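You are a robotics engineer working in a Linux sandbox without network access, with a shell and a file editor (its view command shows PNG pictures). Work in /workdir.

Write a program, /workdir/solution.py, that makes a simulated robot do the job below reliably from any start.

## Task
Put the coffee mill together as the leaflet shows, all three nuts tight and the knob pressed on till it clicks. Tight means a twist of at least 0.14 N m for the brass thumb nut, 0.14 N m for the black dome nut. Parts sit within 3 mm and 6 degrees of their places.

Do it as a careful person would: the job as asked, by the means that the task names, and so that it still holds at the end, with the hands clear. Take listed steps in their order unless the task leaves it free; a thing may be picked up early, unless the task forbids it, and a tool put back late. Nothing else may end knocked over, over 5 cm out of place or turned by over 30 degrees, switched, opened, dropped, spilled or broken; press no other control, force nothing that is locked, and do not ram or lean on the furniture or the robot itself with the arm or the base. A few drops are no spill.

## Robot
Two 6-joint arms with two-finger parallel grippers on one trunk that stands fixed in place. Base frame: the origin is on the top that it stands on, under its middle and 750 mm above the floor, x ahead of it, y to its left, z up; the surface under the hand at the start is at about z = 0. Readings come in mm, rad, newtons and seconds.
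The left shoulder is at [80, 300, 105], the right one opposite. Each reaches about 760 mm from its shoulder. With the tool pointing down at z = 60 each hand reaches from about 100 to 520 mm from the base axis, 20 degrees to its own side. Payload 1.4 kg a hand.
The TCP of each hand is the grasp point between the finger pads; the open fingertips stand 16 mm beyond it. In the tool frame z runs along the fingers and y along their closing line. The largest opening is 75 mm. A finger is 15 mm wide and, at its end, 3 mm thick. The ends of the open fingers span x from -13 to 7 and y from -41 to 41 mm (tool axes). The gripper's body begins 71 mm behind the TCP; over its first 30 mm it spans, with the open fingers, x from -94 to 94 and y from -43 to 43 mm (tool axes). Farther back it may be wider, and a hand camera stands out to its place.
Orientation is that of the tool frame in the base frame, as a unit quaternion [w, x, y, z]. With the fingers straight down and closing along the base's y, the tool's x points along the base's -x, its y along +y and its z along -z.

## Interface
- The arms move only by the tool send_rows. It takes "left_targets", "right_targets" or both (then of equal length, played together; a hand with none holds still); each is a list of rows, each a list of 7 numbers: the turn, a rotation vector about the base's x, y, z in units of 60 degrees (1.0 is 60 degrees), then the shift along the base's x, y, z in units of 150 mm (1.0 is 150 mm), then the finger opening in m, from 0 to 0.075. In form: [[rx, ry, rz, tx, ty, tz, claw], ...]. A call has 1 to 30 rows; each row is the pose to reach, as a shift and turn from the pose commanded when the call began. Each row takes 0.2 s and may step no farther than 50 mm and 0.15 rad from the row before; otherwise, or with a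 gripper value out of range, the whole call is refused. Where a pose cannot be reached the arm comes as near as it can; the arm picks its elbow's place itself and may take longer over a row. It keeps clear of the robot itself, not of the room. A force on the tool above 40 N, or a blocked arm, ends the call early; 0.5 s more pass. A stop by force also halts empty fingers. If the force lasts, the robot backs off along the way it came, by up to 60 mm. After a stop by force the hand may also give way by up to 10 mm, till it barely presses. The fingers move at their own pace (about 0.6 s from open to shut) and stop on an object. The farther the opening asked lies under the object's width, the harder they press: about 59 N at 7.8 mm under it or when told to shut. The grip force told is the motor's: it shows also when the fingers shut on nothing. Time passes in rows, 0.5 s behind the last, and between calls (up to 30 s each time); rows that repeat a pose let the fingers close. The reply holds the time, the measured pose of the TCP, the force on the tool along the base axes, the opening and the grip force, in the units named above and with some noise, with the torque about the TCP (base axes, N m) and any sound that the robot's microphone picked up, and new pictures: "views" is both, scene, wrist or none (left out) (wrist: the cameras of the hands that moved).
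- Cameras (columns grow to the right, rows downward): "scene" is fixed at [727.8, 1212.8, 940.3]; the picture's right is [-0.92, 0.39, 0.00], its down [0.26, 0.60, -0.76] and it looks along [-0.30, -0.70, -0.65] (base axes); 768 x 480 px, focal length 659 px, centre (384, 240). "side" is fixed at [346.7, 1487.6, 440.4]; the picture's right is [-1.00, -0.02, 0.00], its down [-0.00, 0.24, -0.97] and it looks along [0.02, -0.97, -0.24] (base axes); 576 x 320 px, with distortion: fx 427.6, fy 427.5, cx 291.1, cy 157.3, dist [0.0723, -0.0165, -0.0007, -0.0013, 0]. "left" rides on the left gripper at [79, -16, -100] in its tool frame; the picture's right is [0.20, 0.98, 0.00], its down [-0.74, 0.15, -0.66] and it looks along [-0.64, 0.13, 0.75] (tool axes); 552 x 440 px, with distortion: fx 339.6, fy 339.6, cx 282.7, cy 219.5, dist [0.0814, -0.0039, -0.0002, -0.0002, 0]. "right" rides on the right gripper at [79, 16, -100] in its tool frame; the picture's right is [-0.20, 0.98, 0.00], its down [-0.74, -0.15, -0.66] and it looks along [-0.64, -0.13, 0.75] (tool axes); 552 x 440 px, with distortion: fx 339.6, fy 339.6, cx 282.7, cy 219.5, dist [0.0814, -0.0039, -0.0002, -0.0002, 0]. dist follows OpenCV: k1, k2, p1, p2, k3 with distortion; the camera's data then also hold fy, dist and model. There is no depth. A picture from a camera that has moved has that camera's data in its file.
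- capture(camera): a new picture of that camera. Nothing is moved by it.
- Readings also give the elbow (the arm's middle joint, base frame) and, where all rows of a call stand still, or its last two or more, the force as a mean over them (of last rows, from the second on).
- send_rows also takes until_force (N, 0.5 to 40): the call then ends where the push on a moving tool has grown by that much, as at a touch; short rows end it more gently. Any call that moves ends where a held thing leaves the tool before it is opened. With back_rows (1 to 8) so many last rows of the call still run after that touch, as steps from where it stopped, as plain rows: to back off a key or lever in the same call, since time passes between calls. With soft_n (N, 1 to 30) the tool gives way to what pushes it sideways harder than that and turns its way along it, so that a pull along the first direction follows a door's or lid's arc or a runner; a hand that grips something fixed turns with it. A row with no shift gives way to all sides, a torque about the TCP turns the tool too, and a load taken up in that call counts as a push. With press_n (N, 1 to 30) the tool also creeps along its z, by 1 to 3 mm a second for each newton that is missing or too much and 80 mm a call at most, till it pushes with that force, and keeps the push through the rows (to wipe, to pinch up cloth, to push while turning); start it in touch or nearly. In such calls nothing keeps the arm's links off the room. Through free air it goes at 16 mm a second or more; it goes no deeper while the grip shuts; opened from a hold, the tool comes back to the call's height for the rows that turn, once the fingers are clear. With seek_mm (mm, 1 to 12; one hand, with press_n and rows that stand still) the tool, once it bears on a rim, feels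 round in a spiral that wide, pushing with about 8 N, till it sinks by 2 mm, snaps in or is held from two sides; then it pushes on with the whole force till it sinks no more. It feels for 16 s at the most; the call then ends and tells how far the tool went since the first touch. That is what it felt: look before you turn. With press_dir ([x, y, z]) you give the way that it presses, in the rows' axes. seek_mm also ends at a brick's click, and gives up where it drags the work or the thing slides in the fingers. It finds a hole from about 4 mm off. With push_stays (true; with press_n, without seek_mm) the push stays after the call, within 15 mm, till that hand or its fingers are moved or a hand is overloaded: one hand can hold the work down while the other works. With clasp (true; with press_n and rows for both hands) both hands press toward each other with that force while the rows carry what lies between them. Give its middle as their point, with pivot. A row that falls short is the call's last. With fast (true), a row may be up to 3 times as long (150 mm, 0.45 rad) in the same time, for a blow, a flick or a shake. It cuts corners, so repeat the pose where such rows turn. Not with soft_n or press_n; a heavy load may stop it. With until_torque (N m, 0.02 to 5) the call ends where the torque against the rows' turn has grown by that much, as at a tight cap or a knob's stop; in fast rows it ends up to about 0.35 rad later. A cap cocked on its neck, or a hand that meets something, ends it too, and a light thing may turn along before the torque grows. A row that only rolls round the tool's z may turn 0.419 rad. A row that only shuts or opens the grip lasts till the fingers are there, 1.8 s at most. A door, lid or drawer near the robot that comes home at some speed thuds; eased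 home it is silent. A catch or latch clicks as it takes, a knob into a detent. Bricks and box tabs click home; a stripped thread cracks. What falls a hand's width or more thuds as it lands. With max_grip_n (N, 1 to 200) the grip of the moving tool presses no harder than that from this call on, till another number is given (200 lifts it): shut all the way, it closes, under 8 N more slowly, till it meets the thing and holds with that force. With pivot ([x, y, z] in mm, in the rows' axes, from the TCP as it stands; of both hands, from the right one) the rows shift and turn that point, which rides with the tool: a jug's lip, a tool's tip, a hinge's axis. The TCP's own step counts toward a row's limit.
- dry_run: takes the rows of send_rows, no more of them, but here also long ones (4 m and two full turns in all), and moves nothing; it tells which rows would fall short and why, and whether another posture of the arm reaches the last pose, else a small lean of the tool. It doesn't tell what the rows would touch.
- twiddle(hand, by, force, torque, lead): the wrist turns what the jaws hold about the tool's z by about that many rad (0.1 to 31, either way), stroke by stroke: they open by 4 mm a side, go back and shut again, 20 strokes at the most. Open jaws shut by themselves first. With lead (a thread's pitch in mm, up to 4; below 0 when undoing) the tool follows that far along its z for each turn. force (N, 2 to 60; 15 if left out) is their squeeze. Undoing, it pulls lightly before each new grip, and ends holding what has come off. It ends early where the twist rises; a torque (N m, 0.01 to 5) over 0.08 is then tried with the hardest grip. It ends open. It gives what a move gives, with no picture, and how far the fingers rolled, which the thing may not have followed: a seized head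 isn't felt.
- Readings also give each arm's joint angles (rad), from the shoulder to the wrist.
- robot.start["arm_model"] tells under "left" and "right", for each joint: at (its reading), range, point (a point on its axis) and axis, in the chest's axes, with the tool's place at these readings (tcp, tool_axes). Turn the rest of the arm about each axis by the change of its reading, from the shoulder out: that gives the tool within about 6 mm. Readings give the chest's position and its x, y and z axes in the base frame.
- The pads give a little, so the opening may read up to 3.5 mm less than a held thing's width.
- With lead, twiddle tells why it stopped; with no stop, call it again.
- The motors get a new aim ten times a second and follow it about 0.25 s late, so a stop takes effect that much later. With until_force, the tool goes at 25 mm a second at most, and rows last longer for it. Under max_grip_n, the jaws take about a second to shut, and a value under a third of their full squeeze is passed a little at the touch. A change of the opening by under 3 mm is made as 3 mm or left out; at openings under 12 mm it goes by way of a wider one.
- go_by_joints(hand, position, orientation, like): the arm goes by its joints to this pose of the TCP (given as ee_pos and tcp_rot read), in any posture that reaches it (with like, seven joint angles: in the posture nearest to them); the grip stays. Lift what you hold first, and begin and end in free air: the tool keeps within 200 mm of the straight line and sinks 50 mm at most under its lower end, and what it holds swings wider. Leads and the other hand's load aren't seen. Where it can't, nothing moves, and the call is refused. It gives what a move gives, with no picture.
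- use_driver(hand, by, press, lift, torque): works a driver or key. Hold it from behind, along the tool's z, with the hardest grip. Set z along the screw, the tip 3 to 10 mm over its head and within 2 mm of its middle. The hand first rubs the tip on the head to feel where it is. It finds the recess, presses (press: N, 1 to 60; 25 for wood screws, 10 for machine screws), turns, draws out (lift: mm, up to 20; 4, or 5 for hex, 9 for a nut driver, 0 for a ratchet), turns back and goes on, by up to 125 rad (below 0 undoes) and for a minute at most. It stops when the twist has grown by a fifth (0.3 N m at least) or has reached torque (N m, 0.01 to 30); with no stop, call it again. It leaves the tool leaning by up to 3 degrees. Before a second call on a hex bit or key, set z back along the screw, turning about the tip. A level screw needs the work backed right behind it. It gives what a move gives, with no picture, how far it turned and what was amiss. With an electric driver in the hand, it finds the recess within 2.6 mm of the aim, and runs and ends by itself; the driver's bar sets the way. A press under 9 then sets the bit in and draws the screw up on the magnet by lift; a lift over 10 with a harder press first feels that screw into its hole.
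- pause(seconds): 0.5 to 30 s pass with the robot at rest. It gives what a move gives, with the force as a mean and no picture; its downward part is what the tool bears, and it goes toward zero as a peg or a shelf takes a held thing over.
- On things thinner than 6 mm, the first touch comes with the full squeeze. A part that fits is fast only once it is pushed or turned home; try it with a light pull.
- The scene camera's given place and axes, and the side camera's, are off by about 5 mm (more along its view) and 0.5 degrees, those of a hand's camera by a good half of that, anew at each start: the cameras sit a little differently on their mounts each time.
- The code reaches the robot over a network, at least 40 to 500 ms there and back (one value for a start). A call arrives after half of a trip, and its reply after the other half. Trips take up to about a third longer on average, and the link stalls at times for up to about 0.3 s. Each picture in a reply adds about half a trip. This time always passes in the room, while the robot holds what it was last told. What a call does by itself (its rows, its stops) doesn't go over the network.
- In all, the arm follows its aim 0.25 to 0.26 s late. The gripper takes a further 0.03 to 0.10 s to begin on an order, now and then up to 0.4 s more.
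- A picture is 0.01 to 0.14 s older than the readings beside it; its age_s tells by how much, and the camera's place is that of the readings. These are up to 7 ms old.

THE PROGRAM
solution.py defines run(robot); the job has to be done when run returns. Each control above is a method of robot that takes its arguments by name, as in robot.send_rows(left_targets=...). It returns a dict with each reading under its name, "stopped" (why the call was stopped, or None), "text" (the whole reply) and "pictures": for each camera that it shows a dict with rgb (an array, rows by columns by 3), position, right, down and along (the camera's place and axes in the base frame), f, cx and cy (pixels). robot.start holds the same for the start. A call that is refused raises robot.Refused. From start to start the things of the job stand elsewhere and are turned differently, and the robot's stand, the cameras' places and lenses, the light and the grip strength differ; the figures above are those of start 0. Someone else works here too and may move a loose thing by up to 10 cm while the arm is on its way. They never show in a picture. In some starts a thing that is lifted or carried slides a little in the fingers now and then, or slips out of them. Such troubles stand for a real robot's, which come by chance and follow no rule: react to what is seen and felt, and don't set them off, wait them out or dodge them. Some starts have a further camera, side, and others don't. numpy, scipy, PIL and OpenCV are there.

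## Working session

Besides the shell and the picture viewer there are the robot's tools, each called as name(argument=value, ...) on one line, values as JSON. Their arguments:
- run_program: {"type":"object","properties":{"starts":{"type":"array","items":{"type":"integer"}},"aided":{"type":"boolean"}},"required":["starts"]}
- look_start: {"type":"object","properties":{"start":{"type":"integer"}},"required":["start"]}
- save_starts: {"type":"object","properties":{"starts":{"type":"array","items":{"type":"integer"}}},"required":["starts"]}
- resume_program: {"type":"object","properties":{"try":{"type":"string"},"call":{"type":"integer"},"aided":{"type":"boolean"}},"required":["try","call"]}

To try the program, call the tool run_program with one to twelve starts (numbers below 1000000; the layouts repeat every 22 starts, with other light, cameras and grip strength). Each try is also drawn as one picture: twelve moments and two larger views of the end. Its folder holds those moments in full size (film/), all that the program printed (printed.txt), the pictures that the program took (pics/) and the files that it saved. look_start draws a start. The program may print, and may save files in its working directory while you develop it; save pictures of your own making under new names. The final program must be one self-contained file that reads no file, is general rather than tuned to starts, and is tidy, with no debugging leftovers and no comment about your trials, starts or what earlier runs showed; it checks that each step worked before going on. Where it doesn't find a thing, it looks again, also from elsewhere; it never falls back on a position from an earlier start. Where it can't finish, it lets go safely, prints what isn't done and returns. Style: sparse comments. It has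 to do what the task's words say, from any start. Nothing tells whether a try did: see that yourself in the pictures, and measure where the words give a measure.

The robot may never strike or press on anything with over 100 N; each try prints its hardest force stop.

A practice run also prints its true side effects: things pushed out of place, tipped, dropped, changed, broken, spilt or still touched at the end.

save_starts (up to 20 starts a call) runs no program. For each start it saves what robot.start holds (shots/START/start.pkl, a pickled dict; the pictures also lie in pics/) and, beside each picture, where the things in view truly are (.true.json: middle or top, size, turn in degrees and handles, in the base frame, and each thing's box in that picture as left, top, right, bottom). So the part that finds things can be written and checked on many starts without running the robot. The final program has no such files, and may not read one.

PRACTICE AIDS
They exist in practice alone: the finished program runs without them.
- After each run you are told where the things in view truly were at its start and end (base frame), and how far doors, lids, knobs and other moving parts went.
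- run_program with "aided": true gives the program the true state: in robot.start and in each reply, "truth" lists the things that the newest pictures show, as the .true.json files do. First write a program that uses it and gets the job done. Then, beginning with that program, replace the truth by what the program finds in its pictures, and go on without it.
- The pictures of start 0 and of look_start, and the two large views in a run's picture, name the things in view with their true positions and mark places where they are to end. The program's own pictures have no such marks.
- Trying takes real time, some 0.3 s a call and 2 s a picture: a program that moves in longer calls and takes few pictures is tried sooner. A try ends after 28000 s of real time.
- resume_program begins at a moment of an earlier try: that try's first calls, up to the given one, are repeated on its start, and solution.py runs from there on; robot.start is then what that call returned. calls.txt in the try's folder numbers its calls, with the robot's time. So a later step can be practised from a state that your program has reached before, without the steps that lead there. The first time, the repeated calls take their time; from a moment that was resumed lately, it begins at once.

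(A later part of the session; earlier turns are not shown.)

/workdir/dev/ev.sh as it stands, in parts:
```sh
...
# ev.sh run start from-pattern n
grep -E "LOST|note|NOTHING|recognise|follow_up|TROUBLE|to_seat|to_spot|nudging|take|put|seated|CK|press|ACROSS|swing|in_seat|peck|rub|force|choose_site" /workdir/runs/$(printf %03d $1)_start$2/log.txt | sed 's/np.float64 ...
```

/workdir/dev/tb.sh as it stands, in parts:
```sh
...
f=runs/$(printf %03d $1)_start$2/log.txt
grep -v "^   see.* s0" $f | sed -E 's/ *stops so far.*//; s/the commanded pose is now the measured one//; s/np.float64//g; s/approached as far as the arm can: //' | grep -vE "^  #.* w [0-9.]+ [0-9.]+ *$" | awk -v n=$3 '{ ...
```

```bash
cd /workdir && cat src/80_handling.py
```

```text
# ---------------------------------------------------------------- fitting a held part

SPOTS = np.array([(x, y) for x in np.arange(-4, 4.1, 0.25) for y in np.arange(-4, 4.1, 0.25)])


class Fitting:
    """A held part on its way to its seat. Heights and offsets count from the seat, in its frame."""

    def __init__(self, world, move, seat=None):
        self.world, self.arm, self.thing, self.goal = world, move.arm, move.thing, move.goal
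        self.seat = seat or SEATS[self.thing.name]
        self.parent, self.depth = world[self.seat.parent], 9.0 if self.seat.level else 4.5
        self.spot, self.turn, self.doubt, self.drift = vec(*self.seat.spot), 0.0, 1.0, np.zeros(2)
        self.swings, self.misses = self.parent.name == "crank", []

    def offset(self):
        return twist(self.parent.T @ self.goal @ self.seat.frame, self.thing.T @ self.seat.frame)

    def tool_at(self, height, spot=None, turn=0.0):
        place = flat(*(self.spot if spot is None else spot), self.turn + turn, height)
        return self.parent.T @ self.goal @ self.seat.frame @ place @ inv(self.thing.node.T @ self.seat.frame)

    def joints(self, height, spot=None, rise=0.0, turn=0.0):
        q = self.arm.nearest(lifted(self.tool_at(height, spot, turn), rise), 10 if height > self.seat.clear else 5)
        if q is None:
            raise Stuck(f"the {self.thing.name} cannot be brought to its place")
        return q

    def look(self, keenly=False, across=False, touch=None):
        """Refine where the part and its seat are, also by the height of a touch. Gives whether each showed."""
        world, before, seen = self.world, self.offset()[:2], None
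        if self.swings:
            world.belief.loosen(self.parent.node, spread(0, (0, 0, 2)))
        if across:
            point = apply(self.thing.T @ self.seat.frame, -2 * UP)
            seen = True, world.watch_across(self.arm, self.parent, point)
        else:
            seen = world.watch(self.arm, self.parent, keenly or self.swings)
        if touch is not None and -0.7 * self.depth < self.offset()[2] - touch < 3:
            U = (self.parent.tool() @ (self.goal @ self.seat.frame)).inverse() @ self.thing.tool() @ self.seat.frame
            world.belief.tell(U, pose(U.T[:3, 3] * (1, 1, 0) + touch * UP, U.T[:3, :3]), (FREE, FREE, 0.5), FREE)
        self.misses = [spot + self.offset()[:2] - before for spot in self.misses]
        return seen

    def sink(self, height):
        """Aim the part at a height. Gives the height that it comes to."""
        now = self.offset()[2]
        self.arm.follow([self.joints(h) for h in np.linspace(now, height, 2 + int(abs(now - height) / 5))[1:]], 6)
        return self.offset()[2]

    def peck(self, gate):
        """Try the likeliest spots on a rim in turn till the part sinks."""
        centre, play = vec(*self.seat.spot), self.seat.play
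        spots = SPOTS * (1, 0.3 if self.seat.level else 1) + centre
        prior, near = (1 + np.sum(SPOTS ** 2, 1) / (4 * self.doubt ** 2)) ** -3, cdist(spots, spots) < play + 0.3
        for n in range(7):
            if self.swings and n:
                self.look()
            self.misses.append(self.offset()[:2])
            chance = prior * np.prod(1 - 0.8 * np.exp(-(cdist(spots, self.misses) / play) ** 4), 1)
            spot = spots[np.argmax(near @ chance)]
            path = [self.joints(gate + h * self.depth, spot - self.drift) for h in (0.55, 0.55, -0.2, -1)]
            self.arm.follow([self.joints(gate + 0.55 * self.depth, self.offset()[:2])] + path)
            offset = self.offset()
            self.drift += 0.4 * (offset[:2] - spot)
            if offset[2] < gate - 0.4 * self.depth:
                self.spot = offset[:2]
                return True
        return False

    def rub(self, gate):
        """Slide and twirl a part that is already caught on the spindle to and fro, under a light push."""
        arm, point = self.arm, self.thing.node.T[:3, 3]
        twirl = (11 if self.thing.name == "crank" else 3) * DEG
        for way in self.world.rng.uniform(0, PI) + vec(0, 1.9, 0.9, 2.6, 1.4):
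            spot, rows = self.offset()[:2], []
            for push, turn in zip((1, 1, 0, -0.4, -0.7, -1, -1, 0, 0.4, 0.7, 1, 0), (1, 1, 0, -1, -1, 0) * 2):
                q = self.joints(gate - 0.3, spot, turn=turn * twirl)
                rows.append(q + arm.yielded(q, 3 * push * rz(way)[:, 0] - 2 * UP, point))
            arm.play(rows)
            if self.offset()[2] < gate - 1.6:
                self.spot = self.offset()[:2] / 2
                return True
        return False

    def pass_gate(self, gate):
        arm, above, self.misses = self.arm, gate + 0.7 * self.depth, []
        caught = self.seat.parent == "spindle" and gate < self.seat.gates[0]
        if self.offset()[2] > above + 2:
            arm.line(self.tool_at(above), 10)
            self.look()
        square = caught and self.thing.name == "crank"
        for n, self.turn in enumerate(vec(*(0, 25, -25, 0, 45) if square else (0, 0, 1, -1, 0)) * DEG + self.turn):
            if self.offset()[2] > gate + 1:
                arm.settle(self.tool_at(min(above, self.offset()[2])), 0.6,
                           (self.thing.node.T @ self.seat.frame)[:3, 3], counts=(1, 1, 1 if self.seat.level else 0.2))
            if self.sink(gate - self.depth) < gate - 0.45 * self.depth:
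                return True
            self.look(touch=gate)
            if self.offset()[2] < gate - 0.7 * self.depth:
                return True
            if caught and self.rub(gate) or not square and self.peck(gate):
                return True
            self.doubt *= 1.2
            arm.follow([self.joints(above, self.offset()[:2])])
            self.look(across=n % 2 == 0 and n < 4 and not caught)
        return False

    def lower(self, wary=False):
        """Bring the part in as far as it goes by itself; if wary, after a look from the side."""
        seat, arm = self.seat, self.arm
        self.world.travel(arm, self.joints(seat.clear + 8, rise=RISE * seat.level))
        seen = self.look(keenly=True)
        if (wary or not all(seen)) and not self.look(across=True)[1] and not seen[1]:
            self.world.confirm(arm, self.parent)
        if seat.level:
            arm.line(self.tool_at(seat.clear + 10))
            self.look()
        if not all(map(self.pass_gate, seat.gates)):
            return False
        if seat.level:
            self.sink(seat.rest)
            arm.line(self.tool_at(seat.rest, (0, -1)), 6)
            return self.offset()[2] < seat.rest + 12
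        sunk = any(self.sink(seat.rest - k * self.depth) < seat.rest + 2 for k in (0.9, 2))
        if self.swings:
            self.look()
        return sunk and norm(self.offset()[:2]) < 5.5

    def withdraw(self):
        self.sink(self.seat.clear + 8)

    def press(self):
        """Push straight down, harder step by step, till the part clicks home."""
        arm, point, trim = self.arm, self.thing.node.T[:3, 3], np.zeros(6)
        self.spot = self.offset()[:2]
        for force in range(4, 37, 4):
            if self.snapped():
                break
            if self.offset()[2] < -6:
                self.withdraw()
                self.parent.lose(self.parent.middle)
                raise Stuck(f"the {self.thing.name} has missed its seat")
            q = self.joints(self.offset()[2])
            trim += 0.6 * (q - arm.q)
            arm.play([q + trim + arm.yielded(q, -force * UP, point)], 10)
        arm.play([arm.q], 12)

    def snapped(self):
        return "snap" in self.arm.heard or "click" in self.arm.heard


# ---------------------------------------------------------------- turning a nut

TWIST = 0.2
PITCH = 1.0


class Turning:
    """Strokes of a hand about a nut's axis. Turns count anticlockwise; a tightening stroke goes from hi to lo."""

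    def __init__(self, world, thing, arm, G, stroke, post):
        self.world, self.thing, self.arm, self.G, (self.hi, self.lo), self.post = world, thing, arm, G, stroke, post
        self.seat, self.width = SEATS[thing.name], HOLDS[thing.kind][0].width
        self.opening, self.at, self.height = self.width + 12, self.hi, 0.0
        self.place = np.add(self.seat.place, UP * POCKET * (thing.name == "dome"))

    def tool_at(self, turn, height=0.0):
        return self.world["body"].T @ pose(self.place + (max(self.height - 2, 0) + height) * UP, rz(turn)) @ self.G

    def arc(self, start, end, height=0.0, pace=0.25):
        turns = np.linspace(start, end, 1 + math.ceil(abs(end - start) / pace))[1:]
        path = [self.arm.nearest(self.tool_at(turn, height), 3) for turn in turns]
        if any(q is None for q in path):
            raise Stuck(f"the {self.thing.name} cannot be turned")
        return path

    def enter(self):
        arm, world = self.arm, self.world
        world.open(arm, self.opening)
        for within, height, self.at in itertools.product((0, 12), (34, 26), np.linspace(self.hi, self.lo, 6)):
            T = self.tool_at(self.at, height)
            q = arm.nearest(T, within) if within else arm.solve(T)
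            if q is not None and world.room(arm, [q], self.opening) > 2:
                break
        world.travel(arm, q)
        if not world.watch(arm, self.thing, True)[1]:
            world.confirm(arm, self.thing)
        self.height = np.clip(self.thing.node.T[2, 3] - self.seat.place[2], 0, self.seat.rest)
        arm.line(self.tool_at(self.at), within=12)
        world.watch(arm, self.thing)

    def grip(self, turn, force):
        """Go to a turn with open fingers and shut them on the nut; higher up if they catch what is under it."""
        arm = self.arm
        for _ in range(3):
            back = [arm.aim] + (self.arc(self.at, turn) or [arm.nearest(self.tool_at(turn), 20)])
            if not arm.send(back + back[-1:] * 2, [self.opening] * (len(back) + 1) + [0], fast=True, max_grip_n=force):
                raise Stuck(f"the {arm.name} hand is held up")
            self.at = turn
            if arm.width < self.width - 4:
                break
            if arm.width < self.width + 0.55:
                return
            self.height = max(self.height, 2) + 2
        self.thing.lose(self.thing.middle)
        raise Stuck(f"the fingers have lost the {self.thing.name}")

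    def stroke(self, start, end, force, pace=0.25, torque=None):
        """Turn the nut from start to end with this grip. False if the twist stopped the hand."""
        arm, middle = self.arm, (start + end) / 2
        self.grip(start, force)
        turn = self.arc(start, end, -1.0, pace)[:30]
        whole = arm.send(turn, fast=pace > 0.14, **({"until_torque": torque} if torque else {}))
        self.at = middle + rotvec(arm.T[:3, :3] @ self.tool_at(middle)[:3, :3].T)[2]
        self.height -= PITCH * (start - self.at) / (2 * PI)
        return whole or arm.width < self.width - 4

    def tighten(self):
        """Run the nut down in a light grip, then turn it slowly in a firm one till the twist keeps stopping it."""
        strokes, stops = math.ceil(8 * 2 * PI / (self.hi - self.lo)), 0
        for _ in range(strokes):
            if not self.stroke(self.hi, self.lo, 15, torque=0.1):
                break
        for _ in range(strokes + 8):
            stops = 0 if self.stroke(self.hi, self.lo, 200, 0.12, TWIST) else stops + 1
            if stops > 2 and self.hi - self.at < 70 * DEG:
                return True
        return False

    def turn_by(self, angle):
        for part in np.diff(np.linspace(0, angle, 1 + math.ceil(abs(angle) / (self.hi - self.lo)))):
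            start = min(max(self.at, self.lo - min(part, 0)), self.hi - max(part, 0))
            self.stroke(start, start + part, 27)
        self.arm.jaws(self.opening)

    def leave(self):
        self.arm.jaws(self.opening)
        self.world.rise(self.arm, 32)
```

```bash
cd /workdir && sed -n 384,470p runs/052_start357/log.txt | sed -E 's/ *stops so far.*//; s/np.float64//g; s/  +/ /g' | cut -c1-220
```

```text
== CK wheel call 484 t 1048.6 real 1710
 to_seat crank left w23 lean18 q[-1.66 -0.37 2.53 1. 0.31 1.75]
 see#489 crank s0.74 p1.00 inn [ 0.2 -0.2 0.5 0.3 -0.3 -0.6] 
 see#489 block s0.86 p0.56 inn [-0.5 1. -0.1 -0.1 -0.2 -0.4] 
 see#491 crank s0.72 p1.00 inn [ 0.4 0.2 0.1 0.3 -0.2 0.1] 
 see#493 crank s0.67 p1.00 inn [ 0.3 -0.4 -0.2 0.2 -0.2 0.1] 
 #498 send t1076 n13 l [56.3, 134.3, 63.2] F [0.3, -0.5, -2.3] T [-0.05, 0.03, -0.02] w 0.0 40.2 stopped in row 13 (left hand): the held thing left the tool; the commanded pose is now the measured one
!! TROUBLE Stuck('the crank slipped out of the fingers') call 499 work advance advance fit insert fetch take line follow play <genexpr> send send
 lose ('LOST', 'crank', array([102., 141., 55.]))
 see#503 block s0.90 p1.00 inn [-0.2 0.9 -0.3 -0.1 0.2 -0.1] 
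 recognise ('crank', (0.32), 503)
 see#505 block s0.89 p1.00 inn [-0. 1.6 0.4 -0.2 -0.1 -0.1] 
 see#505 easel s0.93 p0.23 inn [ 4.3 2.3 -0.1 -0. -0. -0.8] 
 recognise ('crank', (0.3), 505)
 see#507 block s0.98 p0.48 inn [ 0.1 1.1 0.3 0. -0. -0. ] 
 recognise ('crank', (0.3), 507)
 see#509 block s0.87 p0.67 inn [ 1.4 3.8 -1.3 0.2 -0.3 0.5] 
 see#509 easel s0.93 p0.17 inn [ 7.5 1.1 0.2 0. 0.1 -0.7] 
 recognise ('crank', (0.29), 509)
 see#511 block s0.90 p1.00 inn [ 0.4 -1.2 0.6 -0.2 -0.2 -0.1] 
 recognise ('crank', (0.28), 511)
 see#513 block s0.93 p0.27 inn [ 0.6 0.9 -0.4 -0.1 -0. 0.2] 
 recognise ('crank', (0.33), 513)
 inspect ('NOTHING', 'crank', array([102., 141., 12.]), None, 513)
 inspect ('NOTHING', 'crank', array([ 87., 147., 12.]), None, 517)
 inspect ('NOTHING', 'crank', array([ 78., 149., 12.]), None, 517)
 inspect ('NOTHING', 'crank', array([ 97., 145., 11.]), None, 517)
 follow_up (0, ['crank'], 517, 'real 1790')
 inspect ('NOTHING', 'crank', array([ 89., 147., 11.]), None, 520)
 inspect ('NOTHING', 'crank', array([ 92., 146., 11.]), None, 520)
 inspect ('NOTHING', 'crank', array([ 78., 149., 12.]), None, 520)
 follow_up (1, ['crank'], 520, 'real 1797')
 inspect ('NOTHING', 'crank', array([ 87., 147., 11.]), None, 523)
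 inspect ('NOTHING', 'crank', array([ 78., 149., 12.]), None, 523)
 inspect ('NOTHING', 'crank', array([ 78., 149., 12.]), None, 523)
 follow_up (2, ['crank'], 523, 'real 1805')
 inspect ('NOTHING', 'crank', array([ 80., 140., 10.]), None, 523)
 inspect ('NOTHING', 'crank', array([ 88., 140., 11.]), None, 523)
 inspect ('NOTHING', 'crank', array([ 88., 139., 10.]), None, 523)
 follow_up (3, ['crank'], 523, 'real 1807')
 inspect ('NOTHING', 'crank', array([ 86., 150., 12.]), None, 523)
 follow_up (4, ['crank'], 523, 'real 1809')
 inspect ('NOTHING', 'crank', array([ 79., 149., 11.]), None, 523)
 inspect ('NOTHING', 'crank', array([ 79., 149., 11.]), None, 523)
 inspect ('NOTHING', 'crank', array([ 92., 148., 13.]), None, 523)
 follow_up (5, ['crank'], 523, 'real 1810')
 follow_up (6, ['crank'], 523, 'real 1812')
 inspect ('NOTHING', 'crank', array([ 86., 148., 12.]), None, 523)
 inspect ('NOTHING', 'crank', array([ 86., 148., 13.]), None, 523)
 inspect ('NOTHING', 'crank', array([ 78., 148., 14.]), None, 523)
 follow_up (7, ['crank'], 523, 'real 1815')
 inspect ('NOTHING', 'crank', array([ 88., 145., 13.]), None, 523)
 inspect ('NOTHING', 'crank', array([ 87., 144., 11.]), None, 523)
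 recognise ('crank', (0.25), 526)
 recognise ('crank', (0.27), 528)
 recognise ('crank', (0.29), 530)
 recognise ('crank', (0.17), 532)
 inspect ('NOTHING', 'crank', array([ 90., 245., 12.]), None, 532)
 follow_up (8, ['crank'], 532, 'real 1847')
 see#536 block s0.89 p1.00 inn [ 0.1 1.1 0.8 -0.2 -0.1 -0.2] 
 see#536 easel s0.94 p0.17 inn [ 1. 1.7 0.1 -0. 0. -0.7] 
 recognise ('crank', (0.26), 536)
 see#538 block s0.98 p0.24 inn [-0.2 1.4 0. 0. 0. -0.1] 
 recognise ('crank', (0.27), 538)
 see#540 block s0.90 p1.00 inn [-0.6 0.6 -0.5 -0.2 -0. 0.1] 
 recognise ('crank', (0.34), 540)
 see#542 block s0.88 p0.95 inn [ 0.5 -0.4 -0.6 0. -0.2 0.1] 
 note ('crank', 'worth 0.38', array([ 86., 146., 12.]), 'yaw 166 tilt 0', None)
 follow_up (9, [], 542, 'real 1881')
 to_seat crank left w23 lean18 q[-1.27 -0.4 2.56 0.8 0.27 1.02]
 see#547 crank FAILED 0.37 p0.36 [-9.1 -3.2 0.7 -0.3 -0.1 0.1]
 see#547 crank FAILED 0.50 p0.36 [-4.6 8.9 -0.1 -0.1 0. 2.8]
 see#547 block s0.82 p0.79 inn [-0.6 0.4 0.3 -0. -0.1 -0.1] 
 see#549 mast s0.68 p0.38 inn [-0.8 -3.5 -2.4 -1.4 1.1 0.3] 
 see#549 crank FAILED 0.29 p1.00 [ 3.6 -2.4 0.5 -0.1 0.3 6.6]
 see#549 crank FAILED 0.30 p1.00 [-4.1 -2.3 1.9 -0.5 -0. 4.3]
 see#549 block s0.87 p0.59 inn [-0.1 0.3 0.4 -0.1 -0.1 0.4] 
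 see#551 mast s0.72 p0.64 inn [-4.5 -7.5 -4.6 -0.6 1.2 0.1] 
 see#551 crank FAILED 0.45 p1.00 [-5.9 3.7 -2.5 0.1 -0.1 4.6]
 see#551 crank FAILED 0.41 p1.00 [-6.1 3. -2. 0.4 -0.2 5. ]
 see#551 block s0.81 p0.21 inn [ 0.5 -0.9 -0.3 -0.1 0. 0.1] 
 lose ('LOST', 'crank', array([ 86., 147., 12.]))
 take (False, 'crank', 43.4, 'level 67.8/1.0', 'call', 551, 't', 1255.0, None)
 see#553 block s0.90 p1.00 inn [ 0.1 0.7 0.5 -0.2 -0. 0. ] 
 recognise ('crank', (0.25), 553)
 see#555 block s0.90 p0.76 inn [-0.1 0.9 -0.4 0. -0.1 -0.3] 
 recognise ('crank', (0.33), 555)
```

View /workdir/runs/052_start357/film.png

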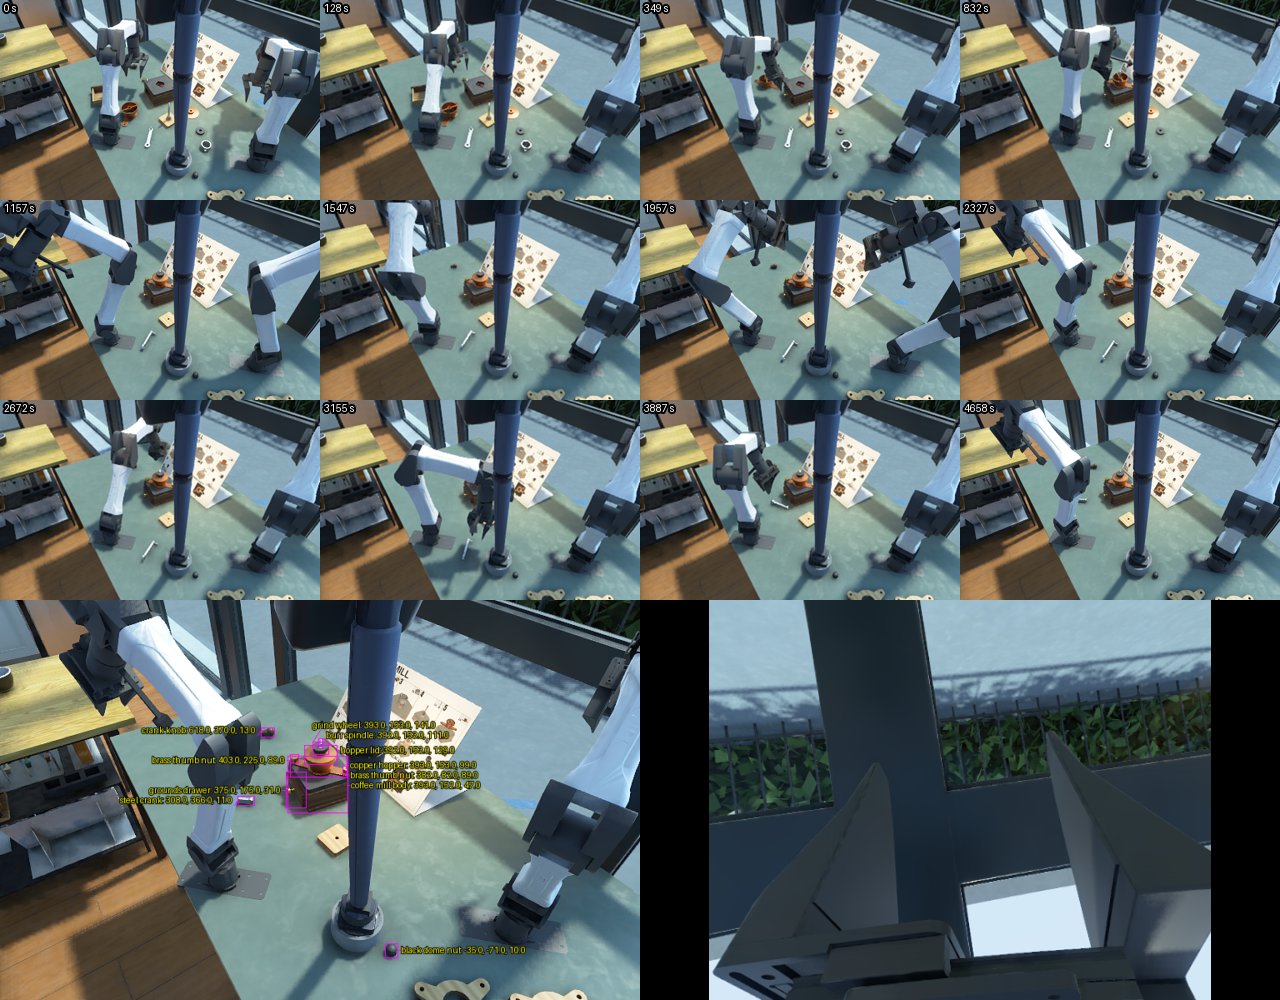

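```bash
cd /workdir/dev && cat pv.py; python pv.py 052_start357 503 514 6; cat ../src/25_parts.py
```

```text
from V import *
from mont import mont
run=sys.argv[1];a,b=int(sys.argv[2]),int(sys.argv[3]);k=int(sys.argv[4]) if len(sys.argv)>4 else 6
ims=[]
for n,c,pic,qs in pictures(run):
    if a<=n<=b and len(ims)<k:
        im=np.ascontiguousarray((255*(pic.rgb[:,:,::-1]/255.)**.75).astype('uint8')[::(-1 if c!='scene' else 1),::(-1 if c!='scene' else 1)]);cv2.putText(im,str(n),(5,20),0,.7,(0,255,255),2);ims.append(im)
mont(ims,'/workdir/view/a.png',min(3,len(ims)),520,410)
# ---------------------------------------------------------------- the kit, each part upright with its foot at z = 0

STUD = 51.3
STUD_TOP = 93.0
PLATE = 76.0
POCKET = 62.0
FRONT = -65.0
SILL = 9.5
EAR = 4.5
CRANK = 85.0
SPINDLE_TOP = 105.0
FORWARD = pose(R=rx(PI / 2))
DIAGONAL = flat(0, 0, PI / 4)
BOARD = pose((0, -95, 0), rx(60 * DEG))


def kit():
    studs = [flat(s * STUD, s * STUD) for s in (1, -1)]
    body = [prism(rounded(65.1, 65.1, 8.1), POCKET, PLATE), box(-65, 65, FRONT, 65, SILL, 54.2),
            prism(rounded(68.1, 68.1, 4.7, 2), 54.2, POCKET), box(-69.9, 69.9, FRONT, 69.9, 0, SILL),
            box(-46.2, 46.2, FRONT, 46, SILL, 54.2, True), prism(circle(21.9, 16), POCKET, PLATE, True),
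            box(-27.6, 27.6, -4.85, 4.85, POCKET, PLATE, True), rod(4.5, 54.2, POCKET, True),
            box(7.5, 16.8, -9.1, 9.1, 54.2, POCKET, True), box(-16.8, -7.5, -9.1, 9.1, 54.2, POCKET, True)]
    body += [rod(2.7, PLATE, STUD_TOP, frame=at) for at in studs]
    drawer = [box(-44.45, 44.45, 0, 107.35, 0, 35.6), box(-39.6, 39.6, 0, 102.45, 4.2, 35.6, True),
              box(-51.75, 51.75, -7.9, 0, 0, 41.5),
              lathe([(4, 7.9), (4, 19.1), (8.8, 21.1), (8.8, 26.3), (5.5, 28.6)], frame=pose((0, 0, 21.3)) @ FORWARD)]
    ring = [rod(20.85, 0, 21.7, n=40), box(-26.5, 26.5, -4.1, 4.1, 0, 11.5), lathe([(13.4, 0), (16.3, 21.7)], True)]
    spindle = [rod(4, -8, 0), lathe([(12.1, 0), (12.4, 5.9), (6.5, 20.4)]), rod(4.92, 20.4, 84),
               box(-3.35, 3.35, -3.35, 3.35, 84, 92.4), rod(2.75, 92.4, SPINDLE_TOP)]
    block = [prism(rounded(35, 35, 6, 3), 0, 14)]
    ear = [(30, -14.2), *circle(12.1, 12, 72.55, 0, -PI / 2)[:7], (30, 14.2)]
    hopper = [rod(33.7, 0, EAR, n=20), prism(np.vstack([ear, np.negative(ear)]), 0, EAR, frame=DIAGONAL),
              lathe([(27, EAR), (27, 12.2), (40.1, 35.9), (40.1, 45.8)]), rod(22, 0, 10.3, True),
              lathe([(17.1, 10.3), (37, 35.9), (37, 45.8)], True), box(-37.8, 37.8, -2.1, 2.1, 37.7, 45.8),
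              rod(9.4, 36.5, 45.8), rod(5.7, 36.5, 45.8, True)]
    hopper += [rod(3.9, 0, EAR, True, at) for at in studs]
    nut = [rod(6.8, 0, 5), rod(10.6, 5, 14.7), rod(3.7, 0, 14.7, True)]
    lid = [lathe([(41.1, 0), (41.1, 2.7), (14.95, 5.4), (14.95, 13.6)]), rod(5.2, 0, 13.6, True)]
    wheel = [rod(19.45, 0, 9.6, n=40), rod(5.6, 0, 9.6, True)]
    crank = [rod(11.75, 0, 7.4, n=14), rod(8.9, 0, 7.4, frame=flat(CRANK, 0), n=14), box(0, CRANK, -7, 7, 0, 7.4),
             rod(2.95, 7.4, 23.2, frame=flat(CRANK, 0)), box(-4, 4, -4, 4, 0, 7.4, True)]
    dome = [lathe([(10.75, 0), (10.75, 12.3), (9, 16.4), (5.1, 19.2), (0.5, 20)])]
    knob = [lathe([(9.9, 0), (9.9, 18.4), (14.4, 26.7), (13.9, 31.5), (12.6, 34.4), (6.9, 38.4), (0.5, 40)]),
            rod(3.5, 0, 16, True)]
    wedge = prism([(-95, 0), (56.5, 262.5), (96.5, 0)], -212, 212, frame=pose(R=np.eye(3)[[2, 0, 1]]))
    easel = Solid([wedge], 6, 6, rough=8)
    easel.keep_edges(np.minimum(easel.N1[:, 1], easel.N2[:, 1]) < -0.5)
    sweep = Solid([rod(CRANK + 9, -13, 24), rod(CRANK - 6, 7.5, 30, True)], 20, 2)
    foot = [rod(50, 0, 48, n=40), box(-35, 35, -35, 35, 48, 62), rod(31, 62, 90), rod(27, 90, 105)]
    mast = Solid(foot, 3, 3, turns=0, crisp=0.9, rough=1)
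    mast.keep_edges(np.hypot(*mast.P.T[:2]) > 49.6)
    return {"body": Solid(body, 2, 1.5, crisp=0.8), "drawer": Solid(drawer, 2, 1.5, crisp=0.85),
            "sweep": sweep, "mast": mast,
            "ring": Solid(ring, turns=2, tilts=(0, 90, 180), roll=90),
            "spindle": Solid(spindle, 1, 0.8, turns=4, crisp=0.8, tilts=(95.3,)),
            "block": Solid(block, 2, 1.5, turns=4),
            "hopper": Solid(hopper, 1.6, 1.2, turns=2, crisp=0.9, tilts=(0, 79), roll=45),
            "nut": Solid(nut, 1, 0.8, turns=0, crisp=0.8, tilts=(0, 52.8, 90, 180)), "lid": Solid(lid, turns=0),
            "wheel": Solid(wheel, turns=0, crisp=0.7), "crank": Solid(crank, crisp=0.9), "easel": easel,
            "dome": Solid(dome, 1, 0.8, turns=0, tilts=(0, 90)), "knob": Solid(knob, turns=0, tilts=(80.4, 0))}


# ---------------------------------------------------------------- the gripper, in tool axes

TIP = 15.0
PAD = vec(-1.5, 0, 11)
OPEN = 75.0
FINGER = [(-75, 5.6, 3.95, 23, -64), (-63.5, 5.7, 3.05, 22.9, -48.7), (-30.8, 5.8, 0.95, 7.25, -11.2),
          (-5.4, 5.9, -0.5, 2.6, 14.7)]
SLIDE = (-94, 6, -48, 48, -95, -62)


def finger(side, width=0.0):
    sections = [(x0, x1, *sorted((side * y0, side * y1)), z) for x0, x1, y0, y1, z in FINGER]
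    return loft(sections, frame=pose((0, side * width / 2, 0)))


def finger_skin():
    x0, x1, y0, y1, z = np.array(FINGER).T
    points = []
    for level in (14.7, 12, 8, 4, 0, -5, -11, -18, -26, -35, -45, -55):
        a, b, c, d = (np.interp(level, z, v) for v in (x0, x1, y0, y1))
        points += [(x, y, level) for x in np.linspace(a, b, 4 if level > 5 else 6) for y in (c, d)]
    return np.array(points)
```

View /workdir/dev/view/a.png

```text
The path /workdir/dev/view/a.png does not exist. Please provide a valid path.
```

```bash
cd /workdir && cat src/20_solids.py src/70_search.py
```

```text
# ---------------------------------------------------------------- solids

def polygon_distance(poly, Q):
    d2, inside = np.full(len(Q), np.inf), np.zeros(len(Q), bool)
    for a, b in zip(poly, np.roll(poly, -1, 0)):
        e, w = b - a, Q - a
        t = np.clip(w @ e / (e @ e + 1e-12), 0, 1)
        d2 = np.minimum(d2, (w[:, 0] - t * e[0]) ** 2 + (w[:, 1] - t * e[1]) ** 2)
        if e[1]:
            inside ^= ((a[1] > Q[:, 1]) != (b[1] > Q[:, 1])) & (w[:, 0] < w[:, 1] * e[0] / e[1])
    return np.sqrt(d2) * np.where(inside, -1, 1)


def circle(r, n=24, x=0.0, y=0.0, phase=0.0):
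    a = phase + np.arange(n) * 2 * PI / n
    return np.stack([x + r * np.cos(a), y + r * np.sin(a)], 1)


def rounded(hx, hy, r, n=4):
    return np.array([(sx * (hx - r) + r * math.cos(a), sy * (hy - r) + r * math.sin(a))
                     for k, (sx, sy) in enumerate([(1, 1), (-1, 1), (-1, -1), (1, -1)])
                     for a in np.linspace(k * PI / 2, (k + 1) * PI / 2, n + 1)])


class Piece:
    """A stack of rings: a prism or a turned form, added to a solid or cut from it."""

    def __init__(self, rings, distance, cut, frame):
        self.rings, self.local_distance, self.cut = rings, distance, cut
        self.frame = np.eye(4) if frame is None else frame

    def distance(self, P):
        return self.local_distance(apply(inv(self.frame), P))

    def edges(self):
        """Rows of: start, end and the normals of the two faces that meet there."""
        A = self.rings
        B = np.roll(A, -1, 1)
        N = unit(np.cross(B[:-1] - A[1:], B[1:] - A[:-1]))
        cap = np.broadcast_to(UP, (1,) + N.shape[1:])
        around = np.stack([A, B, np.concatenate([-cap, N]), np.concatenate([N, cap])], 2)
        along = np.stack([A[:-1], A[1:], np.roll(N, 1, 1), N], 2)
        E = np.concatenate([around.reshape(-1, 4, 3), along.reshape(-1, 4, 3)]) @ self.frame[:3, :3].T
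        E[:, :2] += self.frame[:3, 3]
        return E


def prism(poly, z0, z1, cut=False, frame=None):
    poly = np.asarray(poly, float)

    def distance(P):
        a, b = polygon_distance(poly, P[:, :2]), np.maximum(z0 - P[:, 2], P[:, 2] - z1)
        return np.minimum(np.maximum(a, b), 0) + np.hypot(np.maximum(a, 0), np.maximum(b, 0))
    return Piece(np.array([np.c_[poly, np.full(len(poly), z)] for z in (z0, z1)]), distance, cut, frame)


def box(x0, x1, y0, y1, z0, z1, cut=False, frame=None):
    return prism([(x0, y0), (x1, y0), (x1, y1), (x0, y1)], z0, z1, cut, frame)


def lathe(profile, cut=False, frame=None, n=40):
    profile = np.asarray(profile, float)
    section = np.vstack([profile, profile[::-1] * [-1, 1]])
    rings = np.array([np.c_[circle(r, n), np.full(n, z)] for r, z in profile])
    return Piece(rings, lambda P: polygon_distance(section, np.c_[np.hypot(P[:, 0], P[:, 1]), P[:, 2]]), cut, frame)


def loft(sections, cut=False, frame=None):
    """Rectangles (x0, x1, y0, y1, z), joined in the order of their z."""
    rings = np.array([[(x0, y0, z), (x1, y0, z), (x1, y1, z), (x0, y1, z)] for x0, x1, y0, y1, z in sections], float)
    x0, x1, y0, y1, z = np.array(sections, float).T
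    front, side = (np.vstack([np.c_[b, z], np.c_[a, z][::-1]]) for a, b in ((x0, x1), (y0, y1)))
    return Piece(rings, lambda P: np.maximum(polygon_distance(front, P[:, ::2]), polygon_distance(side, P[:, 1:])),
                 cut, frame)


def rod(r, z0, z1, cut=False, frame=None, n=24):
    return lathe([(r, z0), (r, z1)], cut, frame, n)


class Solid:
    """Pieces combined in order, with points along its edges and a table of distances to it."""

    def __init__(self, pieces, spacing=1.2, cell=1.0, turns=1, crisp=1.0, tilts=(0,), roll=0, rough=0.0):
        self.pieces, self.cell, self.turns, self.crisp, self.rough = pieces, cell, turns, crisp, rough
        self.stances = [ry(tilt * DEG) @ rz(roll * DEG * (0 < tilt < 180)) for tilt in tilts]
        corners = np.vstack([apply(p.frame, p.rings.reshape(-1, 3)) for p in pieces if not p.cut])
        self.lo, self.hi = corners.min(0), corners.max(0)
        self.middle = (self.lo + self.hi) / 2
        self.radius = np.linalg.norm(corners - self.middle, axis=1).max()
        self.hull = corners[ConvexHull(corners).vertices]
        E = np.vstack([p.edges() for p in pieces])
        length = np.linalg.norm(E[:, 1] - E[:, 0], axis=1)
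        count = np.ceil(length / spacing).astype(int)
        row = np.repeat(np.arange(len(E)), count)
        t = np.concatenate([(np.arange(n) + 0.5) / n for n in count if n])
        P = E[row, 0] + (E[row, 1] - E[row, 0]) * t[:, None]
        T, N1, N2 = unit(E[row, 1] - E[row, 0]), E[row, 2], E[row, 3]
        a, b = self.facing(P, T, N1), self.facing(P, T, N2)
        keep, N1, N2 = a * b != 0, N1 * a[:, None], N2 * b[:, None]
        self.source = row[keep], t[keep]
        self.P, self.T, self.N1, self.N2 = P[keep], T[keep], N1[keep], N2[keep]
        self.length = (length / np.maximum(count, 1))[row[keep]]
        self.sharp = np.sum(self.N1 * self.N2, 1) < math.cos(38 * DEG)
        self.shell, self.table = np.vstack([self.hull, self.P[::10]]), None

    def attitudes(self, stance):
        """All the ways it can lie in a stance, 10 degrees apart."""
        span = 360 if abs(stance[2, 2]) < 0.99 else 360 // (self.turns or 36)
        return [rz(yaw * DEG) @ stance for yaw in range(0, span, 10)]

    def level(self, T):
        """The way of lying on the table that comes nearest to a pose."""
        stance = max(self.stances, key=lambda R: R[2, 2] * T[2, 2] + norm(R[2, :2]) * norm(T[2, :2]))
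        return rz(bearing(T[:3, 2]) if abs(stance[2, 2]) < 0.99 else bearing(T[:3, 1]) - PI / 2) @ stance

    def resting(self, x, y, R):
        """The pose in which it lies on the table with its middle over (x, y)."""
        return pose((*(vec(x, y) - R[:2] @ self.middle), -(self.hull @ R[2]).min()), R)

    def sliding(self, T, mm, deg):
        """The covariance for having slid, turned or rolled on the table."""
        A, rolls = adjoint(inv(T) @ pose(apply(T, self.middle))), self.turns == 2 and abs(T[2, 2]) < 0.5
        return A @ spread((mm, mm, 0.1), (0.1, 0.1, deg)) @ A.T + spread(0, (0, 0, 1.5 * deg * rolls))

    def keep_edges(self, keep):
        self.P, self.T, self.N1, self.N2, self.length, self.sharp = (
            a[keep] for a in (self.P, self.T, self.N1, self.N2, self.length, self.sharp))

    def exact(self, P):
        d = np.full(len(P), np.inf)
        for p in self.pieces:
            d = np.maximum(d, -p.distance(P)) if p.cut else np.minimum(d, p.distance(P))
        return d

    def facing(self, P, T, N):
        """+1 or -1 where a face with normal N or -N ends at the edge point, else 0."""
        S = np.cross(T, N)
        return np.sign(sum(k * (self.exact(P + 0.6 * s * S - 0.2 * k * N) < 0) for s in (1, -1) for k in (1, -1)))

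    def distance(self, P):
        if self.table is None:
            self.origin = self.lo - 6
            axes = [np.arange(a, b + 6 + self.cell, self.cell) for a, b in zip(self.origin, self.hi)]
            slabs = (np.stack(np.meshgrid(xs, *axes[1:], indexing="ij"), -1) for xs in np.array_split(axes[0], 12))
            self.table = np.vstack([self.exact(s.reshape(-1, 3)).reshape(s.shape[:3]) for s in slabs], dtype=np.float32)
        at = (P - self.origin) / self.cell
        near = np.clip(at, 0, np.array(self.table.shape) - 1)
        d = ndimage.map_coordinates(self.table, near.T, order=1)
        return np.where(d > 0, np.hypot(d, np.linalg.norm(at - near, axis=1) * self.cell), d)

    def hides(self, P, eye, grow=-0.3):
        """Which of the points P are hidden from the eye by this solid (all in its own axes)."""
        way = eye - P
        far = np.linalg.norm(way, axis=1)
        way = way / far[:, None]
        with np.errstate(divide="ignore", invalid="ignore"):
            a, b = (self.lo - 1 - max(grow, 0) - P) / way, (self.hi + 1 + max(grow, 0) - P) / way
        s = np.maximum(np.minimum(a, b).max(1), 0.0)
        end = np.minimum(np.maximum(a, b).min(1), far)
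        hidden, live = np.zeros(len(P), bool), np.flatnonzero(s < end)
        while len(live):
            d = self.distance(P[live] + way[live] * s[live, None]) - grow
            hidden[live[d < 0]] = True
            s[live] += np.maximum(d, self.cell * 0.8)
            live = live[(d >= 0) & (s[live] < end[live])]
        return hidden

    def outline(self, eye):
        """Indices of the edge points that show from the eye, and whether each bounds a face."""
        way = unit(eye - self.P)
        a, b = np.sum(way * self.N1, 1), np.sum(way * self.N2, 1)
        rim = (a > 0) != (b > 0)
        k = np.flatnonzero(rim | (self.sharp & (a > 0) & (b > 0)))
        k = k[~self.hides(self.P[k], eye)]
        return k, rim[k]


# ---------------------------------------------------------------- finding things

GLARE = (-0.09, 0.03, 0.35)
TINTS = {  # how much greener, warmer and brighter than the table round it a thing looks
    "body": [(-0.08, 0.05, -0.15), (-0.07, 0.2, -0.55)],
    "drawer": [(-0.03, 0.48, 0.05), (-0.05, 0.35, -0.5)], "hopper": [(-0.11, 0.8, -0.7), (-0.09, 0.5, -0.4)],
    "lid": [(-0.08, 0.7, -0.3), (-0.06, 0.45, 0.2), GLARE], "block": [(-0.03, 0.36, 0.22)],
    "spindle": [(-0.04, 0.05, -0.3), GLARE], "crank": [(-0.08, 0, 0), GLARE], "ring": [(-0.05, 0, -0.2), GLARE],
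    "wheel": [(-0.08, 0.02, -0.25)], "knob": [(-0.11, 0.34, -0.52)], "dome": [(-0.07, 0, -0.5)],
    "nut": [(0.09, 0.55, -0.15), (0, 0.3, 0.3), GLARE]}
GREEN = 2.0
DRAWINGS = [(-162, 217), (-40, 42), (115, 48)]
BLANKS = [(-175, 258), (-100, 258), (-110, 170), (-105, 45), (25, 45), (-90, 75), (60, 45), (185, 25), (180, 80)]


class View:
    """A picture of a hand's camera or the scene camera, with where the robot was when it was taken."""

    def __init__(self, world, pic, arm=None):
        self.world, self.pic, self.arm, then = world, pic, arm, arm and arm.camera()
        self.source = (lambda: then) if arm else world.scene.value
        self.rigid = world.hands(self.camera, arm)
        self.robot = np.zeros(pic.size[::-1], np.uint8)
        columns = [(*a.base[:2, 3], z, 42) for a in world.arms for z in (0, 50, 100)]
        columns += [(0, 0, z, 52) for z in (0, 40)] + [(*p, 25) for p in np.linspace(*POLE, 20)]
        for plate in (rounded(38, 103, 5) + a.base[:2, 3] - (5, 0) for a in world.arms):
            self.cover(self.robot, apply(inv(self.camera), np.c_[plate, np.zeros(len(plate))]))
        for *p, radius in np.vstack([columns] + [outer_balls(a, a.q, a.width) for a in world.arms if a is not arm]):
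            C = apply(inv(self.camera), p)
            if C[2] > 1.5 * radius:
                cv2.circle(self.robot, pic.project(C).astype(int).tolist(), int(radius * pic.focal[0] / C[2]), 1, -1)

    @property
    def camera(self):
        return self.source().T

    def screens(self, thing):
        return self.rigid + [(t.solid, inv(self.camera) @ t.T, 1.0) for t in self.world.things.values()
                             if t.known and not t.on(thing)]

    def cover(self, mask, P):
        if np.any(P[:, 2] > 25):
            cv2.fillConvexPoly(mask, cv2.convexHull(self.pic.project(P[P[:, 2] > 25]).astype(np.int32)), 1)

    def bare(self, thing):
        """Which pixels show neither the robot nor anything known."""
        taken = self.robot.copy()
        for solid, T, _ in self.screens(thing):
            self.cover(taken, apply(T, solid.shell))
        return 1 - cv2.dilate(taken, np.ones((3, 3)))

    def spots(self, thing, bare, centre, reach, count):
        """Places within reach of a centre where the table has a patch of a thing's size and tint."""
        solid = thing.solid
        size = min(solid.hi[:2] - solid.lo[:2]) / 2
        fine = math.ceil(size / 15)
        n = math.ceil((reach + 2.5 * size) / (size / 4))
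        ticks = (np.arange(-n * fine, n * fine) + 0.5) * size / 4 / fine
        level = np.full((len(ticks),) * 2, min(solid.middle[2] * 1.2, 1.3 * size))
        P = np.dstack([*np.meshgrid(centre[0] + ticks, centre[1] + ticks), level])
        C = apply(inv(self.camera), P)
        uv = self.pic.project(C)
        valid = self.pic.within(uv) & (C[..., 2] > 50) & (self.pic.sample(bare, uv) > 0)
        if valid.sum() < 10:
            return []
        patch = self.pic.sample(self.pic.tints, uv)
        green = np.percentile(patch[valid, 0], 75)
        patch[~valid] = np.median(patch[valid & (np.abs(patch[..., 0] - green) <= 1)], 0)
        patch, P = (cv2.resize(a, (2 * n, 2 * n), interpolation=cv2.INTER_AREA) for a in (patch, P))
        table = cv2.medianBlur(np.clip(patch * 8 + (128, 128, 0), 0, 255).astype(np.uint8), 21) / 8 - (16, 16, 0)
        change = cv2.GaussianBlur(patch - table, (0, 0), 2)
        scores = []
        for tint in TINTS[thing.kind] / TINT_SPREAD:
            along = change @ unit(tint)
            aside = np.linalg.norm(change - along[..., None] * unit(tint), axis=2)
            scores.append(np.tanh(along / norm(tint)) - 0.5 * aside / norm(tint))
        score = np.max(scores, 0) - 0.2 * np.maximum(0.6 * green - table[..., 0], 0)
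        score[np.linalg.norm(P[..., :2] - centre[:2], axis=2) > reach] = -1
        return [P[int(v) + n, int(u) + n, :2] for value, (u, v) in peaks(score, count, 4) if value > 0.1]

    def boards(self, easel, centre, reach, count):
        """The best fits of the leaflet: not green, with its dark drawings and with the table before it."""
        pic, back, ticks, starts = self.pic, inv(self.camera), np.arange(-reach, reach + 1, 10), []
        bare = self.bare(easel)
        grid = np.array([(centre[0] + x, centre[1] + y, 0) for x in ticks for y in ticks if math.hypot(x, y) < reach])
        before = [(x, -120, 0) for x in (-150, 0, 150)]
        probes = np.vstack([apply(BOARD, np.c_[DRAWINGS + BLANKS, np.zeros(12)]), before])
        tints = np.where(bare[..., None] > 0, cv2.blur(pic.tints, (7, 7)), np.nan).astype(np.float32)
        P, along, maps = easel.solid.P[::4], easel.solid.T[::4], pic.edge_maps(3)
        for R in map(rz, np.arange(90) * 4 * DEG):
            at = grid[unit(grid - self.world.left.base[:3, 3] * (1, 1, 0)) @ R[:, 1] > 0.5]
            if not len(at):
                continue
            uv = pic.project(apply(back, at[:, None] + probes @ R.T))
            green, _, light = np.where(pic.within(uv), np.moveaxis(pic.sample(tints, uv), 2, 0), np.nan)
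            green = np.nan_to_num(np.tanh(green - GREEN))
            darker = np.nan_to_num(np.tanh(light[:, 3:12].reshape(-1, 3, 3) - light[:, :3, None] - 0.5)).mean((1, 2))
            look = darker + np.minimum(green[:, 12:].mean(1), 0.3) - np.maximum(green[:, 3:12].mean(1), -0.3)
            at, look = at[look > 0.4], look[look > 0.4]
            uv, ahead = (pic.project(apply(back, at[:, None] + Q @ R.T)) for Q in (P, P + along))
            bins = np.round(np.arctan2(*(ahead - uv)[..., ::-1].transpose(2, 0, 1)) * 12 / PI + 6).astype(int) % 12
            u, v = np.clip(uv.round().astype(int), 0, np.subtract(pic.size, 1)).transpose(2, 0, 1)
            score = np.mean(np.where(pic.within(uv) & (bare[v, u] > 0), maps[bins, v, u] / 127, 0.15), 1) + 0.3 * look
            starts += [(score[k], look[k], back @ pose(at[k], R)) for k in np.argsort(-score)[:2]]
        fits = []
        for _, look, T in sorted(starts, key=lambda s: -s[0])[:count]:
            fits.append(self.refine(easel, T, self.screens(easel), 4))
            fits[-1].worth += 0.5 * (look - 1.2)
        return sorted(fits, key=lambda f: -f.worth)

    def refine(self, thing, T, screens, width):
        A, solid = adjoint(inv(T)), thing.solid
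        cov = A @ self.world.belief.spread(self.source()) @ A.T + solid.sliding(self.camera @ T, 30, 10)
        cov += spread(0.5, 0.5)
        fit = Fit(self.pic, solid, T, T, cov, screens, (width, 2.5, 1.5, 1.0))
        odd = surprise(cov, twist(T, fit.T), *fit.blunted()) if fit.shown else 0
        fit.place = self.camera @ fit.T
        fit.worth = fit.score / solid.crisp ** 0.5 - 0.07 * math.log1p(odd / 6) - 0.2 * max(0.8 - fit.part, 0)
        return fit

    def flaw(self, thing, T, bare):
        """How badly the colours inside and round an outline suit a thing that lies on the table."""
        pic, solid = self.pic, thing.solid
        uv = pic.project(apply(T, solid.hull))
        pad = 7 + 0.05 * np.ptp(uv, axis=0).max()
        uv = np.stack(np.meshgrid(*np.linspace(uv.min(0) - pad, uv.max(0) + pad, 30).T), -1).reshape(-1, 2)
        uv = uv[pic.within(uv) & (pic.sample(bare, uv) > 0)]
        far = norm(apply(T, solid.middle))
        P, eye, pixel = apply(inv(T), pic.rays(uv) * (far + 2 * solid.radius)), inv(T)[:3, 3], far / pic.focal[0]
        inside, around = solid.hides(P, eye), solid.hides(P, eye, pad * pixel) & ~solid.hides(P, eye, 2.5 * pixel)
        if inside.sum() < 5 or around.sum() < 5:
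            return 1.0
        slopes = [pic.sample(pic.tone, uv[around] + d) - pic.sample(pic.tone, uv[around] - d) for d in np.eye(2)]
        busy = max(np.median(np.hypot(*np.mean(slopes, 2))) - 0.045, 0)
        inside, around = pic.sample(pic.tints, uv[inside]), pic.sample(pic.tints, uv[around])
        table, lit = np.median(around, 0), np.median(around[around[:, 2] >= np.percentile(around[:, 2], 75)], 0)
        miss = (cdist(np.median(inside, 0) - [table, lit], TINTS[thing.kind] / TINT_SPREAD).min(1) + (0, 0.5)).min()
        mixed = np.mean((np.abs(around[:, 0] - table[0]) > 1.4) | (around[:, 1] > table[1] + 2))
        return 0.1 * max(miss - 1.3, 0) + 0.4 * mixed + 0.15 * max(GREEN - table[0], 0) + 2.5 * busy

    def examine(self, thing, spot, bare, attitudes, slide=0.6):
        """The best fit of a thing that lies in one of the attitudes near a spot of the table, or None."""
        pic, solid, camera, starts = self.pic, thing.solid, self.camera, []
        back = inv(camera)
        middle = apply(back, (*spot, solid.middle[2]))
        pixels = solid.radius * pic.focal[0] / norm(middle)
        screens = [s for s in self.screens(thing) if overlaps(solid, pose(middle - solid.middle), *s[:2])]
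        for R in attitudes:
            T = back @ solid.resting(*spot, R)
            line = Outline(pic, solid, T, screens, 120 if slide > 0.2 else 300)
            score = line.slide(T, int(4 + slide * pixels), min(5, 1 + int(slide * pixels / 18)))
            for value, shift in peaks(score, 2) if line.shown > 0.4 * line.whole else ():
                ray = camera[:3, :3] @ pic.rays(pic.project(apply(T, solid.middle)) + shift)
                drop = apply(camera @ T, solid.middle)[2] - camera[2, 3]
                starts.append((value, back @ solid.resting(*(camera[:3, 3] + ray * drop / ray[2])[:2], R)))
        starts = sorted(starts, key=lambda s: -s[0])[:min(6, 1 + len(attitudes))]
        fits = [self.refine(thing, T, screens, 2 + pixels / 25) for _, T in starts]
        fits = [fit for fit in fits if fit.part > 0.4]
        for fit in fits:
            lay = thing.hint is not None and thing.hint[2] < solid.radius
            tipped = lay and abs(tilt_of(fit.place) - tilt_of(thing.T)) > 25 * DEG
            fit.worth -= self.flaw(thing, fit.T, bare) + 0.08 * tipped
            fit.spot = apply(fit.place, solid.middle)
        return best_of(fits)

    def sightings(self, thing, centre, reach, count):
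        """The best fit at each of the likeliest spots, best first. Only what has been lost may have tipped over."""
        bare, solid = self.bare(thing), thing.solid
        stances = solid.stances[:1 if thing.hint is None else None]
        fits = (best_of(self.examine(thing, spot, bare, solid.attitudes(stance)) for stance in stances)
                for spot in self.spots(thing, bare, centre, reach, count))
        return sorted(filter(None, fits), key=lambda f: -f.worth)

    def closely(self, thing, spot, reach):
        """Sightings near a spot, each tried again in all its turns."""
        bare, solid = self.bare(thing), thing.solid
        fits, found = self.sightings(thing, spot, reach, 3), []
        fits.append(self.examine(thing, spot[:2], bare, solid.attitudes(solid.stances[0])))
        for fit in sorted(filter(None, fits), key=lambda f: -f.worth):
            if fit.worth > 0 and all(norm(fit.spot - other.spot) > 0.6 * solid.radius for other in found):
                attitudes = solid.attitudes(solid.level(fit.place))
                found.append(best_of([fit, self.examine(thing, fit.spot[:2], bare, attitudes, 0.15)]))
        return found


def best_of(fits):
    return max(filter(None, fits), key=lambda f: f.worth, default=None)
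```

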